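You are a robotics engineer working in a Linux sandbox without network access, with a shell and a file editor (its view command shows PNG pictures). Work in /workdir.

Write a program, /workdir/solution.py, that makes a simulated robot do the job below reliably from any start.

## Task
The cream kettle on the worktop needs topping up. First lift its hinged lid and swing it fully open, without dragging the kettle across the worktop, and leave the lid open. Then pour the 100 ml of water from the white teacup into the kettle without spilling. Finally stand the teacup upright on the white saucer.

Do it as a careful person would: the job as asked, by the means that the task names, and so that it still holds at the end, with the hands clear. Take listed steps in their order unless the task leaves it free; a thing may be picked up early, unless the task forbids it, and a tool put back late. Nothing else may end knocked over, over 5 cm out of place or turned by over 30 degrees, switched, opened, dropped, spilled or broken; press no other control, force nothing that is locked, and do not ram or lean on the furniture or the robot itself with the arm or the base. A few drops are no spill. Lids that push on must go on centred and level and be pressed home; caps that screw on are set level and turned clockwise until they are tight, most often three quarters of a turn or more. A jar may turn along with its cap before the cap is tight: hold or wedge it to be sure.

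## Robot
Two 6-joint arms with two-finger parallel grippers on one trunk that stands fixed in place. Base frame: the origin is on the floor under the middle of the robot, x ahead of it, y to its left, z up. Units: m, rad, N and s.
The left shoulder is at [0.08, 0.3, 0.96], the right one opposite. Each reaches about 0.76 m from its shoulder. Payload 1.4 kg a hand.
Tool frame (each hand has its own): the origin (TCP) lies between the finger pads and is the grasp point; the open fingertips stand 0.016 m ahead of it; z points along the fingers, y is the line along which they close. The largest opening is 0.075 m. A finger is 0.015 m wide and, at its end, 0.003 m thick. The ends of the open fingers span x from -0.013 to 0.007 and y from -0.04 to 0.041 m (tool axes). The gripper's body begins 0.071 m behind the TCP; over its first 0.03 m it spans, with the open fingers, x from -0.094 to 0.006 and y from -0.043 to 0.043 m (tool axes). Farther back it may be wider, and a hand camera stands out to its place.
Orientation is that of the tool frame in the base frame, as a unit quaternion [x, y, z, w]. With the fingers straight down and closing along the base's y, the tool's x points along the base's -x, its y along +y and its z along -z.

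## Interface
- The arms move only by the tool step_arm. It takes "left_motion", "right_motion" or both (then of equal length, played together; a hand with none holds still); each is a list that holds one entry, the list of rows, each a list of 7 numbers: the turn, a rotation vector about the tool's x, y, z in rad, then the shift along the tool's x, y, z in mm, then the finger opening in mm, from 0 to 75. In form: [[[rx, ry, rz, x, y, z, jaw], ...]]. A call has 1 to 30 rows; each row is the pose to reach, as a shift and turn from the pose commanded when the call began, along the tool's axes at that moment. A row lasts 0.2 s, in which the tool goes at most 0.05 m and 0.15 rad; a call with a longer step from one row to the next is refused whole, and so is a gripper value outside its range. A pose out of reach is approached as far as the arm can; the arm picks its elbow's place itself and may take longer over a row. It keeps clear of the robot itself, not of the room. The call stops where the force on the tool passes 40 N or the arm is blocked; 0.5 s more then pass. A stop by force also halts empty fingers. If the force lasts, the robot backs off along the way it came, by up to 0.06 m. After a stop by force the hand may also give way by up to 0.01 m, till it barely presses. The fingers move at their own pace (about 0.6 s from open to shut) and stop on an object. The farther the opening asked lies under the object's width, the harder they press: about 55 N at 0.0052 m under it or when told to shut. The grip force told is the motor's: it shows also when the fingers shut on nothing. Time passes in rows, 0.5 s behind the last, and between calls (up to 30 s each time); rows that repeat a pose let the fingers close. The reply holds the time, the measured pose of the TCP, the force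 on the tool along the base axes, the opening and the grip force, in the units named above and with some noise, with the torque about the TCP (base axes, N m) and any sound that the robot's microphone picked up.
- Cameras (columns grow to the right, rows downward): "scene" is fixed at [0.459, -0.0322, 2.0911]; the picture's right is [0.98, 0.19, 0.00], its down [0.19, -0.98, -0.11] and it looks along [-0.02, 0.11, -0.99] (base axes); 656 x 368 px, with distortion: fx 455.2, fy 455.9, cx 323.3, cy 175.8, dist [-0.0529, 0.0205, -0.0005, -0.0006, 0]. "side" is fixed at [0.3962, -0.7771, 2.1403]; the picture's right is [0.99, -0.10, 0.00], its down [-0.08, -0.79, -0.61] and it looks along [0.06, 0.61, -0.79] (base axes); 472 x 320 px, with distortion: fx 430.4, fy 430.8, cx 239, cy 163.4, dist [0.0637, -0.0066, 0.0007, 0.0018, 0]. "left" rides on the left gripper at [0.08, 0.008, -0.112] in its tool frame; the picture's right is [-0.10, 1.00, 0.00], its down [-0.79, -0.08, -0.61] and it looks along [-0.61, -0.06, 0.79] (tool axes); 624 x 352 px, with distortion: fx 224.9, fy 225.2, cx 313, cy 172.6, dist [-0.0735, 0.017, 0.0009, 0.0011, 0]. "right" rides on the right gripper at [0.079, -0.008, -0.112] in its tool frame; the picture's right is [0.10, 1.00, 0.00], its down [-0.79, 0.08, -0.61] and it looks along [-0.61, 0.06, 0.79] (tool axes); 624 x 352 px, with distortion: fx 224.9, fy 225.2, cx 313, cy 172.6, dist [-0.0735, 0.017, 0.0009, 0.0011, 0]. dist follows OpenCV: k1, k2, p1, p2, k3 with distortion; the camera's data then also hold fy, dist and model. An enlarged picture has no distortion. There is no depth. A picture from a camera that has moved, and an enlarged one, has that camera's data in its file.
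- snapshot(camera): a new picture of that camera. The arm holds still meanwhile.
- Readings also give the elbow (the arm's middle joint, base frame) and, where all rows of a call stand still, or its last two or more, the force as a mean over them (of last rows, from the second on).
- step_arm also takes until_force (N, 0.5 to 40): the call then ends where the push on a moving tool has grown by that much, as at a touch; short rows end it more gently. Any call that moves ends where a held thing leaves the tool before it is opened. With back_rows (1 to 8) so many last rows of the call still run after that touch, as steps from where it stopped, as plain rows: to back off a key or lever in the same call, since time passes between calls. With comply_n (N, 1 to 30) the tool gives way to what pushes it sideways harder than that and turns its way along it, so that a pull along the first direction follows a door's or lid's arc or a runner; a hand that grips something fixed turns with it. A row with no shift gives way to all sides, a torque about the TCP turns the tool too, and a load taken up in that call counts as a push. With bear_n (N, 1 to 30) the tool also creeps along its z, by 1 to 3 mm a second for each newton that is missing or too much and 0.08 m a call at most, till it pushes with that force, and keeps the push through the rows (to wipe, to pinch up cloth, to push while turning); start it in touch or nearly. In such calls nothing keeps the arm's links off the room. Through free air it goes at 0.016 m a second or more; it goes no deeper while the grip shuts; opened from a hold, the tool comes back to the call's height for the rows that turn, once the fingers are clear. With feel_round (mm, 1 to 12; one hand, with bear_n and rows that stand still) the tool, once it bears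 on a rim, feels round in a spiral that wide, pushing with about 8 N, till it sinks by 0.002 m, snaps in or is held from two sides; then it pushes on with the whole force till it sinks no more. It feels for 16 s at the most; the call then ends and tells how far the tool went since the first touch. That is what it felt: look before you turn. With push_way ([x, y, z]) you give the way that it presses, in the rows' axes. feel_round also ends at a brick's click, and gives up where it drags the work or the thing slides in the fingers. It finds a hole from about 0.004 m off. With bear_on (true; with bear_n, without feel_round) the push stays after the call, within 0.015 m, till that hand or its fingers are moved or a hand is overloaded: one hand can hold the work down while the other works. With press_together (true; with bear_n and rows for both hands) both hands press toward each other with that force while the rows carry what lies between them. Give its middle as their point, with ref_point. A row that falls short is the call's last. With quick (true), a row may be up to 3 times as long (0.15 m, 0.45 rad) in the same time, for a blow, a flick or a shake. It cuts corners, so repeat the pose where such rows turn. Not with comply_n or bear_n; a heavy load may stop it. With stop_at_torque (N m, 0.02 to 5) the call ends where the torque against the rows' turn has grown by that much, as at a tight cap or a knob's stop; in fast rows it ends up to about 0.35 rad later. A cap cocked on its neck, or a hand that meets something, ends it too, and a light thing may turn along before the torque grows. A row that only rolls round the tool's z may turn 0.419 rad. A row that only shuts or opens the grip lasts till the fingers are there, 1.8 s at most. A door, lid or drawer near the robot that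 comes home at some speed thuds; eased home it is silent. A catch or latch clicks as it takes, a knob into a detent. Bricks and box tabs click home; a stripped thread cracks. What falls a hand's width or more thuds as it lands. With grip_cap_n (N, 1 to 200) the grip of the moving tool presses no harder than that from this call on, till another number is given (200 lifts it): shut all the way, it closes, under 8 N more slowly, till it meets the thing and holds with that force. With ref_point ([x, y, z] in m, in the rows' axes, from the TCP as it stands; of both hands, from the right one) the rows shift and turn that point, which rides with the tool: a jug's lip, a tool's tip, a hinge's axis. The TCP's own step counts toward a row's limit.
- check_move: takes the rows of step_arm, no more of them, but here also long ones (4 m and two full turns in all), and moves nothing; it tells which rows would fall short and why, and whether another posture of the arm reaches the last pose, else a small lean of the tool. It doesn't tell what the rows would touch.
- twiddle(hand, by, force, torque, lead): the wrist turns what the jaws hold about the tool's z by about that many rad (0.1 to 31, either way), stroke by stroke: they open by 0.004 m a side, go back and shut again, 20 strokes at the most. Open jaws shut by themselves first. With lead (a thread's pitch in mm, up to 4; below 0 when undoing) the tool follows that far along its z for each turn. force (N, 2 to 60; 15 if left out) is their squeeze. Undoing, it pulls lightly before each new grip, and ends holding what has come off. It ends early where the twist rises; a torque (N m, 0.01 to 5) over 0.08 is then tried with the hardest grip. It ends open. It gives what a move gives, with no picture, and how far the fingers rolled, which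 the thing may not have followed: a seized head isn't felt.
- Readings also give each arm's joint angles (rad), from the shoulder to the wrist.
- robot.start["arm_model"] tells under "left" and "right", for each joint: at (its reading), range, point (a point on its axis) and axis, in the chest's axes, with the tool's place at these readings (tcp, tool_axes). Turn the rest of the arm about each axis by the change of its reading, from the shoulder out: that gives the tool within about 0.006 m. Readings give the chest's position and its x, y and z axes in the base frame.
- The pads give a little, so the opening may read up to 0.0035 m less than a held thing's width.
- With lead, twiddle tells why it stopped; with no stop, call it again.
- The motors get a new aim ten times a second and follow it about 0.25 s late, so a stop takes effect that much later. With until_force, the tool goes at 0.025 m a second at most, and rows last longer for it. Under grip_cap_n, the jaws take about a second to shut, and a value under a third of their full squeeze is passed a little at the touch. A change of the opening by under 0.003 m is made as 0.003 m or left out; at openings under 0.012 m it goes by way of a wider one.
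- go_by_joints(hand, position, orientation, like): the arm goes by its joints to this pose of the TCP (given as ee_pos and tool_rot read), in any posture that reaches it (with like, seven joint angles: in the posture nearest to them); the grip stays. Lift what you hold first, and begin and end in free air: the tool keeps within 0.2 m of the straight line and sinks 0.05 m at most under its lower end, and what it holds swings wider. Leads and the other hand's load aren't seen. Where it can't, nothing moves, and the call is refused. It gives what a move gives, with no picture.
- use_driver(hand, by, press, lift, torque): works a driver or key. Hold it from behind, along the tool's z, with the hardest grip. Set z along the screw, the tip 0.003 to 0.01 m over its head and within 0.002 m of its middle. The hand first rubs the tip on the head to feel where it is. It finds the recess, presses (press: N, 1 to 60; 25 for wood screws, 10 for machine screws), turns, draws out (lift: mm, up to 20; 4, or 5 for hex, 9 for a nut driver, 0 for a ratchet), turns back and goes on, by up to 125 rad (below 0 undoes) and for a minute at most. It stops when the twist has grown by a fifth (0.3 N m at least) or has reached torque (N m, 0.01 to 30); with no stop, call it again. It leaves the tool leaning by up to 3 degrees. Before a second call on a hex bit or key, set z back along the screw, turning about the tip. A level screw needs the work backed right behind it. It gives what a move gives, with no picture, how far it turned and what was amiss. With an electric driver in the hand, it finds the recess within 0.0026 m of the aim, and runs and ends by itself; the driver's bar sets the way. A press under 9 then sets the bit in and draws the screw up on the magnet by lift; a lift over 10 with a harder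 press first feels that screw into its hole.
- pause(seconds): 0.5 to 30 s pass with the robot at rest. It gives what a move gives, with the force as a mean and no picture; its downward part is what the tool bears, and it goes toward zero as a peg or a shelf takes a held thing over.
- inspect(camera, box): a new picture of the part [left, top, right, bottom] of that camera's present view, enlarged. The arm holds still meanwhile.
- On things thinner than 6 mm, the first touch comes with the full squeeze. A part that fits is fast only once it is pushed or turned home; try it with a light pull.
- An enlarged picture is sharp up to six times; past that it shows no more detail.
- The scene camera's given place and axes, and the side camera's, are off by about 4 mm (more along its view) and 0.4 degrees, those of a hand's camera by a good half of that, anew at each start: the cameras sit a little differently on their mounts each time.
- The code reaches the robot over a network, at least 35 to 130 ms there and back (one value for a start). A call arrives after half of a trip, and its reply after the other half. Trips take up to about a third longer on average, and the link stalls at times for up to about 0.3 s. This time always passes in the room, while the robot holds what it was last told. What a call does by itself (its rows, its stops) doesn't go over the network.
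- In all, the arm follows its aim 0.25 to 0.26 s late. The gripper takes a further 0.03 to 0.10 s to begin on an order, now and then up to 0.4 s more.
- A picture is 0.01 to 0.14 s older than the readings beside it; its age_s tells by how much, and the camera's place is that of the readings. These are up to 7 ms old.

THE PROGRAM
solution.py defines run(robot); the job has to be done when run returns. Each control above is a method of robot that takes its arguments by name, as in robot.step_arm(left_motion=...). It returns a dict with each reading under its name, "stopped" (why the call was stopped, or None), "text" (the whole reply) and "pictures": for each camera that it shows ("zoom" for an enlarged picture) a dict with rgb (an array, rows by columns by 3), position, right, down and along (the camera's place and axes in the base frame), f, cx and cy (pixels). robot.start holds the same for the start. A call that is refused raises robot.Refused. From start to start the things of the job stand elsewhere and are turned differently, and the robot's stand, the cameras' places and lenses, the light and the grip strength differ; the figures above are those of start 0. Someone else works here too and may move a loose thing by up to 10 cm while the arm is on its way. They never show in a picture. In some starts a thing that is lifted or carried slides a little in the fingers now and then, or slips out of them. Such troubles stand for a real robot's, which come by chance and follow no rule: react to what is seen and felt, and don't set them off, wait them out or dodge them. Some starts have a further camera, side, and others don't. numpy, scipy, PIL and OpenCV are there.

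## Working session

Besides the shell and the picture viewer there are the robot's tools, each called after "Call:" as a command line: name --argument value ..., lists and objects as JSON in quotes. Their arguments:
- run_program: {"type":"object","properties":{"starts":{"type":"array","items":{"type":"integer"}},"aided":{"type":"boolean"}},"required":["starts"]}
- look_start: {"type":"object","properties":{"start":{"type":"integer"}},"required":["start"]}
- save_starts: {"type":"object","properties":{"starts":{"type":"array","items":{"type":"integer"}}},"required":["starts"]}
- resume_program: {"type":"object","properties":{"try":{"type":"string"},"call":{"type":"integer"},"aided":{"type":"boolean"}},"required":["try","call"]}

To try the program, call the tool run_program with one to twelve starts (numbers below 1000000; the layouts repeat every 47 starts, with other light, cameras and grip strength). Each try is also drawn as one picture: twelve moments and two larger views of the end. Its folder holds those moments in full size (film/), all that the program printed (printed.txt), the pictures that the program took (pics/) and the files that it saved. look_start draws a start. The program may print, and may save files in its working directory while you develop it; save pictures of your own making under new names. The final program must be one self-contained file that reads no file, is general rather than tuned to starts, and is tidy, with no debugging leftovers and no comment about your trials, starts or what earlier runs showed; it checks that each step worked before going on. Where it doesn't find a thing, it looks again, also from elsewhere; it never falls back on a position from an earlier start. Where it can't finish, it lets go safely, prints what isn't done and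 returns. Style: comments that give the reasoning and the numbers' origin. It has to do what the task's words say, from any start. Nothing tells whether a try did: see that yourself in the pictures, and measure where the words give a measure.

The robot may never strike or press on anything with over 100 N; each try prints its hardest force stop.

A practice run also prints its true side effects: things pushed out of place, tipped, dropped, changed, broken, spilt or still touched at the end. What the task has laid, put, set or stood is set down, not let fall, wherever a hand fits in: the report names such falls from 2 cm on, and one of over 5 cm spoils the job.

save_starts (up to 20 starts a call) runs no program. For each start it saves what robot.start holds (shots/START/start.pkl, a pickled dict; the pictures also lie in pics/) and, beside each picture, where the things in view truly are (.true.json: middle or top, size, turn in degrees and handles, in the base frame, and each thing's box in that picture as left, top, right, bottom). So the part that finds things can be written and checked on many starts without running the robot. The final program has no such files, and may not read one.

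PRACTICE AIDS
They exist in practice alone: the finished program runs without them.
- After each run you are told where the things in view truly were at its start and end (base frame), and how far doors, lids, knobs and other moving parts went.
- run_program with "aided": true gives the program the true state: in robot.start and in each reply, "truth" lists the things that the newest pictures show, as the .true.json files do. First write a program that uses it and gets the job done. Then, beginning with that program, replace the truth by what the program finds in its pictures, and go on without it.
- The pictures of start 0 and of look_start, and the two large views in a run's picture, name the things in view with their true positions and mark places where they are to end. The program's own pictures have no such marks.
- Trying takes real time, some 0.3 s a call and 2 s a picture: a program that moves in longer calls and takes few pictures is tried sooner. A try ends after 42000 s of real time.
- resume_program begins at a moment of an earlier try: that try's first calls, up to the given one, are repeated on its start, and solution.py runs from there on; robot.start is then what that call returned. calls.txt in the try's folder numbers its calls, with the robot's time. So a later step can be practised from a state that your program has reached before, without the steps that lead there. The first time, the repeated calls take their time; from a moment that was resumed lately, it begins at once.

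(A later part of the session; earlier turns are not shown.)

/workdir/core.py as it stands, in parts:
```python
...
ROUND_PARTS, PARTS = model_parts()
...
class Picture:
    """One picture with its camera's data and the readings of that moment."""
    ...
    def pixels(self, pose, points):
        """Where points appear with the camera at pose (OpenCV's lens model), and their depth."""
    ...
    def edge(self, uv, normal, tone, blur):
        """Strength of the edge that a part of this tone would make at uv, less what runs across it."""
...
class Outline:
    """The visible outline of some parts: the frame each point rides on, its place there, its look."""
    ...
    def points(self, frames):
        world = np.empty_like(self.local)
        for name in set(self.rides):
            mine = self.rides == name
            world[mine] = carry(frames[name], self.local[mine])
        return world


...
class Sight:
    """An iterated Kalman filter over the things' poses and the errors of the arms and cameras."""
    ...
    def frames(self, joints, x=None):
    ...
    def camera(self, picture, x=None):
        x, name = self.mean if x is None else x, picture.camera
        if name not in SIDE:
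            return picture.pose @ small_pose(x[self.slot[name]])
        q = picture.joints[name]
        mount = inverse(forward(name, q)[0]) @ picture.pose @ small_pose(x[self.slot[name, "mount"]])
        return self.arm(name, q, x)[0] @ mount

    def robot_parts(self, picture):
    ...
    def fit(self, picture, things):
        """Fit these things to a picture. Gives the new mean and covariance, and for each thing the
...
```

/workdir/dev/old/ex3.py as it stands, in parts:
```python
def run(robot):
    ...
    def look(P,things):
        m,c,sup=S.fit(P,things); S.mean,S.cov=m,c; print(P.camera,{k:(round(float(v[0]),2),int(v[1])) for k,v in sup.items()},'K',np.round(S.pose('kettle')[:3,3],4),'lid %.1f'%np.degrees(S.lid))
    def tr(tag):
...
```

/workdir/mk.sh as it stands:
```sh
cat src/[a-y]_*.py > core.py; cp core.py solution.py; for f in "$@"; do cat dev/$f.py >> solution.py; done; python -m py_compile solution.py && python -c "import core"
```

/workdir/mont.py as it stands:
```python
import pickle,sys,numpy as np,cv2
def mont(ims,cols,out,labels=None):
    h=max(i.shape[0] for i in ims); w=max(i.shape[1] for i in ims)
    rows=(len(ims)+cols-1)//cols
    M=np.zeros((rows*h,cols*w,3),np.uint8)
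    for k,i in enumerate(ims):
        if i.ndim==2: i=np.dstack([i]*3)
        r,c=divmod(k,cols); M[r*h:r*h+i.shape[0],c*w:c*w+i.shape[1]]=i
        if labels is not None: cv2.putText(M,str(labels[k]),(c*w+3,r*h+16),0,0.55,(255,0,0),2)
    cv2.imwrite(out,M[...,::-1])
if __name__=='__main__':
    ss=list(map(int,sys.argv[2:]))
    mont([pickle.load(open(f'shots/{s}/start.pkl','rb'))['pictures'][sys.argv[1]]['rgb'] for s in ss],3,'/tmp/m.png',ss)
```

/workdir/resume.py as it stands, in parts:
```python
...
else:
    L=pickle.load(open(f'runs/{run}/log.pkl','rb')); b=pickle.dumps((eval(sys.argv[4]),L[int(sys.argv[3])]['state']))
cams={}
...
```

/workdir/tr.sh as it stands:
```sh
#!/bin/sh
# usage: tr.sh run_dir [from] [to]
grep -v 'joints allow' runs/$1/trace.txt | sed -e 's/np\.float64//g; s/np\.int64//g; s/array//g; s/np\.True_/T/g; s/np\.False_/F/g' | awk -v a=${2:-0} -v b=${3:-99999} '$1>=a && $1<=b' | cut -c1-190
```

```bash
cd /workdir && ./tr.sh 042_start33 133 | grep -v -e marks -e ' side ' -e ' scene ' | sed -e 's/LID.*\] CUP/CUP/' | head -70; echo; ./tr.sh 042_start15 265 | grep -v -e ' fit ' | head -120
```

```text
133     = [-0.2  0.7 -0. ]
135    lean left [0.  0.  1.8] [0.9 0.7 1.1]
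138    fit 48 left cup 0.47/240 handle 0.30/40 CUP err [-1. -0.  1.] tilt 0/1
140    fit 49 left cup 0.50/240 handle 0.27/44 CUP err [-1.  0.  2.] tilt 0/1
140    = (((4.566874326180489), 'left', 0, (0), F), 0.0109, ([ 0.   ,  0.   , -0.   , -0.004,  0.014,  0.018]))
140   put_cup
142    fit 50 left cup 0.62/244 handle 0.33/48 CUP err [-1. -1.  1.] tilt 2/2
146    fit 51 left cup 0.55/248 handle 0.25/48 CUP err [-0.  1.  1.] tilt 1/1
150    lower_and_release left
151     lean left [-0.  -0.  -0.6] [-0.2 -0.7  0.7]
154    = [0.473 0.25  0.91 ] -142
154   find kettle
156    = [0.533 0.001 0.91 ] -21
156   find saucer
158    = [ 0.518 -0.363  0.91 ] -1
158   find cup
160    = [0.473 0.248 0.91 ] -145
160   take_cup
160    reach right cup
163     fit 58 right cup 0.00/0 kettle 0.82/512 saucer 0.00/0 handle 0.00/0 lid 1.00/420 CUP err [-0.  1. -0.] tilt 0/0
163     fit 58 right cup 0.00/0 handle 0.00/0 CUP err [-0.  1. -0.] tilt 0/0
165     fit 59 right cup 0.81/252 kettle 0.92/248 saucer 0.00/0 handle 0.73/60 lid 1.00/208 CUP err [-0.  0. -0.] tilt 0/0
167     fit 60 right cup 0.68/328 kettle 0.90/164 saucer 0.00/0 handle 0.86/112 lid 0.93/60 CUP err [ 0. -0. -0.] tilt 0/0
170     fit 61 right cup 0.62/328 kettle 0.85/104 saucer 0.00/0 handle 0.82/112 lid 1.00/28 CUP err [ 1. -0. -0.] tilt 0/0
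173     fit 62 right cup 0.58/344 kettle 0.69/52 saucer 0.00/0 handle 0.75/128 lid 0.00/4 CUP err [ 2. -0. -0.] tilt 0/0
174     = [-0.2 -0.3  0.3]
176    lean right [0.  0.  1.8] [ 0.8 -0.6  0.9]
179    fit 63 right cup 0.68/276 handle 0.53/60 CUP err [3. 1. 2.] tilt 1/1
182    fit 64 right cup 0.72/300 handle 0.61/72 CUP err [2. 2. 3.] tilt 1/1
182    = (((2.566874326180489), 'right', 1, (0), T), 0.0109, ([-0.001, -0.   , -0.   , -0.001,  0.008,  0.014]))
182   tip_cup
184    fit 65 right cup 0.67/292 handle 0.59/68 CUP err [ 5. -1.  3.] tilt 2/1
184    fit 65 right kettle 0.92/52 saucer 0.00/0 cup 0.64/304 lid 0.92/52 handle 0.61/72 CUP err [4. 0. 1.] tilt 2/1
186    fit 66 right cup 0.65/288 handle 0.59/68 CUP err [ 4. -2.  1.] tilt 10/9
186    fit 66 right kettle 0.96/432 saucer 0.00/0 cup 0.64/308 lid 1.00/352 handle 0.67/72 CUP err [ 1. -2. -2.] tilt 9/9
188    fit 67 right cup 0.74/228 handle 0.69/64 CUP err [-0. -1. -2.] tilt 17/17
188    fit 67 right kettle 0.89/264 saucer 0.00/0 cup 0.71/224 lid 1.00/196 handle 0.62/64 CUP err [-1. -1. -2.] tilt 17/17
190    fit 68 right cup 0.59/232 handle 0.65/68 CUP err [-1.  1. -1.] tilt 16/17
190    fit 68 right kettle 0.89/264 saucer 0.00/0 cup 0.57/240 lid 1.00/200 handle 0.65/68 CUP err [-1. -0. -2.] tilt 16/17
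192    fit 69 right cup 0.61/268 handle 0.27/60 CUP err [-1. -3. -0.] tilt 95/95
195  serve
195   find saucer
197    = [ 0.518 -0.363  0.91 ] -1
197   put_cup
199    fit 72 right cup 0.52/268 handle 0.40/60 CUP err [-2. -1. -0.] tilt 5/6
199    fit 72 right saucer 0.00/0 kettle 0.75/632 cup 0.54/288 lid 0.51/180 handle 0.56/64 CUP err [-1. -1. -1.] tilt 4/6
199    fit 72 right saucer 0.00/0
201    fit 73 right cup 0.62/288 handle 0.50/64 CUP err [-4. -2.  0.] tilt 3/4
201    fit 73 right saucer 0.50/88 kettle 0.67/848 cup 0.68/292 lid 0.39/152 handle 0.50/64 CUP err [-5. -1.  0.] tilt 4/4
203    fit 74 right cup 0.68/300 handle 0.50/72 CUP err [-6. -2.  1.] tilt 1/2
203    fit 74 right saucer 0.70/328 kettle 0.72/816 cup 0.67/312 lid 0.51/140 handle 0.53/76 CUP err [-6. -1. -1.] tilt 1/2
206    fit 75 right cup 0.65/216 handle 0.62/64 CUP err [-6. -2. -0.] tilt 0/3
206    fit 75 right saucer 0.83/356 kettle 0.70/784 cup 0.53/292 lid 0.38/128 handle 0.47/68 CUP err [-6. -2. -1.] tilt 1/3
207    lower_and_release right
208     lean right [-0.  -0.  -0.6] [-0.1  0.1 -3.1]
209     lean right [-0.  -0.  -0.6] [-1.2  0.3 -3. ]
210     lean right [-0.  -0.  -0.6] [-0.5 -0.3 -0.8]
213    = [ 0.517 -0.361  0.919] -159
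213   find saucer
215    = [ 0.518 -0.363  0.91 ] -1
215   find cup
217    = [ 0.518 -0.354  0.919] -159
217  open_lid
217   lid_is_open
219    = True

265    = True
265  pour
265   find kettle
267    = [0.591 0.009 0.91 ] -166
267   find saucer
269    = [ 0.529 -0.279  0.91 ] -2
269   find cup
271    marks 83 scene now 33 best 33 at 0 other 3
271    marks 84 side now 7 best 12 at 230 other 7
271    = [0.617 0.251 0.91 ] 94
271   take_cup
271    reach left cup
274     marks 85 left now 21 best 21 at 2 other 10
276     marks 86 left now 62 best 62 at 0 other 13
278     marks 87 left now 34 best 34 at 358 other 23
281     marks 88 left now 72 best 72 at 0 other 8
284     marks 89 left now 159 best 159 at 0 other 25
285     = [-0.4  0.2  0.3]
287    lean left [0.  0.  1.8] [-0.2 -0.   1.4]
292    = (((6.88152825593416), 'left', 5, (8), F), 0.0057, ([-0.004, -0.   , -0.   ,  0.033,  0.037, -0.091]))
292   put_cup
306    lower_and_release left
307     lean left [-0.  -0.  -0.6] [-1.2  0.1 -0.3]
310    = [0.48  0.249 0.91 ] 139
310   find kettle
312    = [0.591 0.009 0.91 ] -166
312   find saucer
314    = [ 0.529 -0.279  0.91 ] -1
314   find cup
316    marks 99 scene now 45 best 45 at 0 other 1
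316    marks 100 side now 45 best 45 at 8 other 5
316    = [0.483 0.252 0.91 ] 140
316   take_cup
316    reach left cup
319     marks 101 left now 4 best 9 at 356 other 5
321     marks 102 left now 57 best 57 at 0 other 9
323     marks 103 left now 65 best 65 at 0 other 6
326     marks 104 left now 52 best 52 at 0 other 9
329     marks 105 left now 42 best 42 at 0 other 13
330     = [0.8 0.5 0.9]
332    lean left [0.  0.  1.8] [-0.1 -0.4  0.4]
337    = (((4.895601321480699), 'left', 2, (0), T), 0.0111, ([ 0.   ,  0.001,  0.001, -0.005,  0.02 ,  0.018]))
337   tip_cup
352  serve
352   find saucer
354    = [ 0.528 -0.279  0.91 ] -1
354   put_cup
360       ! ['left hand out of reach, approached as far as the arm can: row 10 (row 10: the arm is stretched; short by 0.004 m and 0.017 rad)']
369    lower_and_release left
370     lean left [-0.  -0.  -0.6] [-0.  -0.1 -0. ]
374    = [ 0.53  -0.284  0.919] 156
374   find saucer
376    = [ 0.529 -0.279  0.91 ] -2
376   find cup
404    marks 148 side now -9 best 57 at 92 other 7
404    = [ 0.534 -0.282  0.91 ] 152
404  open_lid
404   lid_is_open
406    = False
406   find kettle
408    = [0.591 0.009 0.91 ] -166
408   plan ('left', ([112.508,  80.006,  -0.   ]), '82', None)
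408   reach left kettle
415    RAISED Setback("the kettle isn't where it was")
415   RAISED Setback("the kettle isn't where it was")
415  clear_hands
416  open_lid
416   lid_is_open
418    = True
```

```bash
cd /workdir && ./tr.sh 042_start15 352 | grep -e ' fit ' | sed -e 's/LID.*\] CUP/CUP/; s/LID.*//' | cut -c1-130; ./tr.sh 042_start15 263 266
```

```text
353    fit 113 scene saucer 1.00/600
354    fit 114 side saucer 0.99/600
357    fit 115 left cup 0.48/352 handle 0.70/92 CUP err [-1. -5. 11.] tilt 12/17
357    fit 115 left saucer 0.00/0 kettle 0.89/140 cup 0.48/356 lid 0.89/140 handle 0.70/92 CUP err [-0. -3.  8.] tilt 12/17
357    fit 115 left saucer 0.00/0
359    fit 116 left cup 0.38/368 handle 0.63/108 CUP err [-3. -4.  9.] tilt 6/16
359    fit 116 left saucer 0.00/0 kettle 0.62/84 cup 0.43/400 lid 0.62/84 handle 0.53/128 CUP err [-2. -3.  5.] tilt 5/16
359    fit 116 left saucer 0.00/0
361    fit 117 left cup 0.49/396 handle 0.59/128 CUP err [-5. -2.  8.] tilt 2/16
361    fit 117 left saucer 0.84/232 kettle 0.33/24 cup 0.49/412 lid 0.33/24 handle 0.61/132 CUP err [-6. -1.  2.] tilt 1/16
367    fit 118 left cup 0.47/340 handle 0.53/128 CUP err [-4. -1.  5.] tilt 1/17
367    fit 118 left saucer 0.56/372 kettle 0.50/64 cup 0.51/436 lid 0.17/24 handle 0.53/152 CUP err [-6. -3.  1.] tilt 0/17
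375    fit 119 scene saucer 0.93/600
376    fit 120 side saucer 0.94/556
377    fit 121 scene cup 0.00/0 handle 0.00/0 CUP err [-3. -5.  3.] tilt 0/0
378    fit 122 side cup 0.00/0 handle 0.00/0 CUP err [-3. -5.  3.] tilt 0/0
380    fit 124 scene cup 0.00/0 handle 0.00/0 CUP err [-2. -4. -6.] tilt 0/0
381    fit 125 side cup 0.00/0 handle 0.00/0 CUP err [16.  2. -6.] tilt 0/0
382    fit 126 scene cup 0.00/0 handle 0.00/0 CUP err [-12.   7.  -6.] tilt 0/0
383    fit 127 side cup 0.00/0 handle 0.00/0 CUP err [-15. -19.  -6.] tilt 0/0
384    fit 128 scene cup 0.00/0 handle 0.00/0 CUP err [-2. -4. -6.] tilt 0/0
385    fit 129 side cup 0.00/0 handle 0.00/0 CUP err [18.  2. -6.] tilt 0/0
387    fit 131 scene cup 0.00/0 handle 0.00/0 CUP err [-2. -4. -6.] tilt 0/0
388    fit 132 side cup 0.00/0 handle 0.00/0 CUP err [16.  2. -6.] tilt 0/0
389    fit 133 scene cup 0.21/808 handle 0.17/232 CUP err [ -47. -216.   -6.] tilt 0/0
390    fit 134 scene cup 0.00/0 handle 0.00/0 CUP err [ -1. -10.  -6.] tilt 0/0
391    fit 135 side cup 0.00/0 handle 0.00/0 CUP err [18.  2. -6.] tilt 0/0
393    fit 137 scene cup 0.00/0 handle 0.00/0 CUP err [-2. -4. -6.] tilt 0/0
394    fit 138 side cup 0.00/0 handle 0.00/0 CUP err [16.  2. -6.] tilt 0/0
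395    fit 139 scene cup 0.24/772 handle 0.38/168 CUP err [285. 836.  -6.] tilt 0/0
396    fit 140 side cup 0.14/536 handle 0.29/28 CUP err [309. 832.  -6.] tilt 0/0
397    fit 141 scene cup 0.00/0 handle 0.00/0 CUP err [-2. -4. -6.] tilt 0/0
398    fit 142 side cup 0.00/0 handle 0.00/0 CUP err [16.  2. -6.] tilt 0/0
400    fit 144 scene cup 0.00/0 handle 0.00/0 CUP err [-2. -4. -6.] tilt 0/0
401    fit 145 side cup 0.00/0 handle 0.00/0 CUP err [16.  2. -6.] tilt 0/0
402    fit 146 scene cup 0.23/824 handle 0.27/248 CUP err [ -44. -223.   -6.] tilt 0/0
403    fit 147 scene cup 0.00/0 handle 0.00/0 CUP err [ -1. -10.  -6.] tilt 0/0
404    fit 148 side cup 0.31/64 handle 0.00/44 CUP err [18.  2. -6.] tilt 0/0
404    fit 148 side cup 0.00/0 handle 0.00/0 CUP err [ 0. -3. -6.] tilt 0/0
405    fit 149 scene kettle 0.50/880 lid 0.42/212 
406    fit 150 side kettle 0.80/924 lid 0.38/212 
407    fit 151 scene kettle 0.50/936 lid 0.33/344 
408    fit 152 side kettle 0.74/964 lid 0.27/268 
411    fit 153 left kettle 0.34/420 saucer 0.00/0 cup 0.00/0 lid 0.07/244 handle 0.00/0 CUP err [ 0. -3. -6.] tilt 0/0
411    fit 153 left kettle 0.34/420 lid 0.07/244 
413    fit 154 left kettle 0.35/656 saucer 0.00/0 cup 0.10/80 lid 0.00/296 handle 0.00/0 CUP err [ 0. -4. -6.] tilt 0/0
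413    fit 154 left kettle 0.34/644 saucer 0.00/0 lid 0.00/296 
413    fit 154 left kettle 0.34/644 lid 0.00/296 
415    fit 155 left kettle 0.26/720 saucer 0.00/0 cup 0.00/0 lid 0.08/336 handle 0.00/0 CUP err [ 0. -3. -6.] tilt 0/0
415    fit 155 left kettle 0.26/740 lid 0.11/356 
417    fit 156 scene kettle 0.53/864 lid 0.46/208 
418    fit 157 side kettle 0.80/948 lid 0.39/216 
263   lid_is_open
264    fit 77 scene kettle 0.50/880 lid 0.43/204 LID 81.9 [0.531, -0.002, 1.109]
265    fit 78 side kettle 0.87/852 lid 0.46/112 LID 81.9 [0.531, -0.002, 1.109]
265    = True
265  pour
265   find kettle
266    fit 79 scene kettle 0.51/868 lid 0.40/208 LID 81.9 [0.531, -0.002, 1.109]
```

```bash
cd /workdir && python show.py 042_start15 115 118 121 122 149 150 -nofit
```

```text
(no output)
```

View /tmp/m.png

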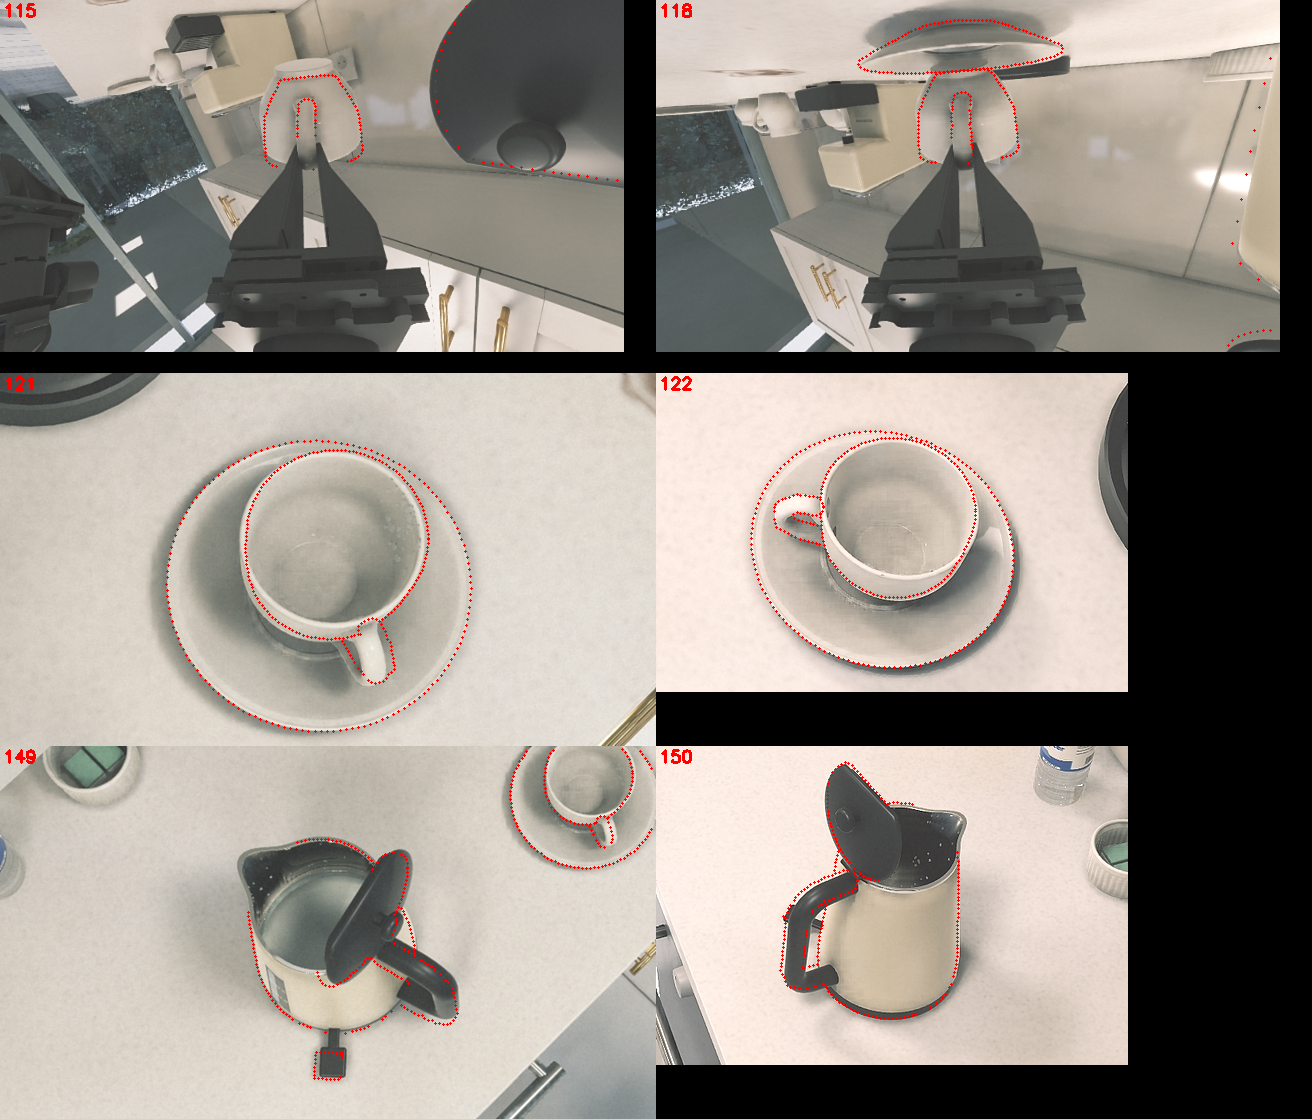

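```bash
cd /workdir && cat > show.py <<'EOF'
"""show.py RUN i j k ... [-raw|-nofit] [-s2] [-t=kettle] : pictures of the log with the outline as fitted from the logged state."""
import sys,pickle,cv2,numpy as np
import core as S
from mont import mont
def load(run): return pickle.load(open(f'runs/{run}/log.pkl','rb'))
def restore(e):
    s=S.Sight(); m,c,b,h,sa=e['state']; s.mean,s.cov,s.base,s.holder,s.seen_at=m.copy(),c.copy(),dict(b),h,dict(sa)
    d=dict(e['pic']); d['rgb']=cv2.imdecode(d['rgb'],1)
    return s,S.Picture(e['cam'],d,e['joints'],e['jaws']),d['rgb']
def draw(s,P,rgb,things=None,fit=True,scale=1):
    things=things or list(s.base)
    im=cv2.resize(rgb,None,fx=scale,fy=scale,interpolation=cv2.INTER_CUBIC)
    x=s.mean
    if fit: x,_,sup=s.fit(P,things); print({k:(round(float(a),2),int(b)) for k,(a,b) in sup.items() if b},'lid %.1f'%np.degrees(x[s.slot['lid']][0]))
    fr=s.frames(P.joints,x); cam=s.camera(P,x)
    o=S.Outline(P,cam,fr,[p for t in things for p in S.PARTS[t]],s.robot_parts(P))
    if len(o.local):
        uv=P.pixels(cam,o.points(fr))[0]
        ok=np.max([P.edge(uv+k*o.normal,o.normal,o.tone,.8) for k in(-1,0,1)],0)>1.5
        for u,g in zip(uv,ok): cv2.circle(im,tuple(np.round((u+.5)*scale-.5).astype(int).tolist()),1,(0,200,0) if g else (255,0,0),-1)
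        if '-crop' in sys.argv:
            a=np.maximum((uv.min(0)-15)*scale,0).astype(int); b=((uv.max(0)+15)*scale).astype(int); im=im[a[1]:b[1],a[0]:b[0]]
    return im
if __name__=='__main__':
    ims=[];tags=[]; opt={a[1]:a[2:].lstrip('=') for a in sys.argv if a.startswith('-')}
    for a in sys.argv[1:]:
        if a.startswith('-'): continue
        if '_' in a: L=load(a); continue
        s,P,rgb=restore(L[int(a)]); tags.append(a)
        ims.append(rgb if '-raw' in sys.argv else draw(s,P,rgb,opt['t'].split(',') if 't' in opt else None,fit='-nofit' not in sys.argv,scale=int(opt.get('s',1))))
    mont(ims,int(opt.get('w',2 if len(ims)<=6 else 3)),'/tmp/m.png',tags)
EOF
sh mk.sh; python show.py 042_start15 77 78 042_start33 35 36 -s2 -t=kettle -crop -w4
```

```text
{'kettle': (0.51, 884), 'lid': (0.44, 208)} lid 84.3
{'kettle': (0.86, 852), 'lid': (0.46, 112)} lid 82.4
{'kettle': (0.68, 1192), 'lid': (0.69, 336)} lid 85.3
{'kettle': (0.68, 876), 'lid': (0.23, 156)} lid 84.5
```

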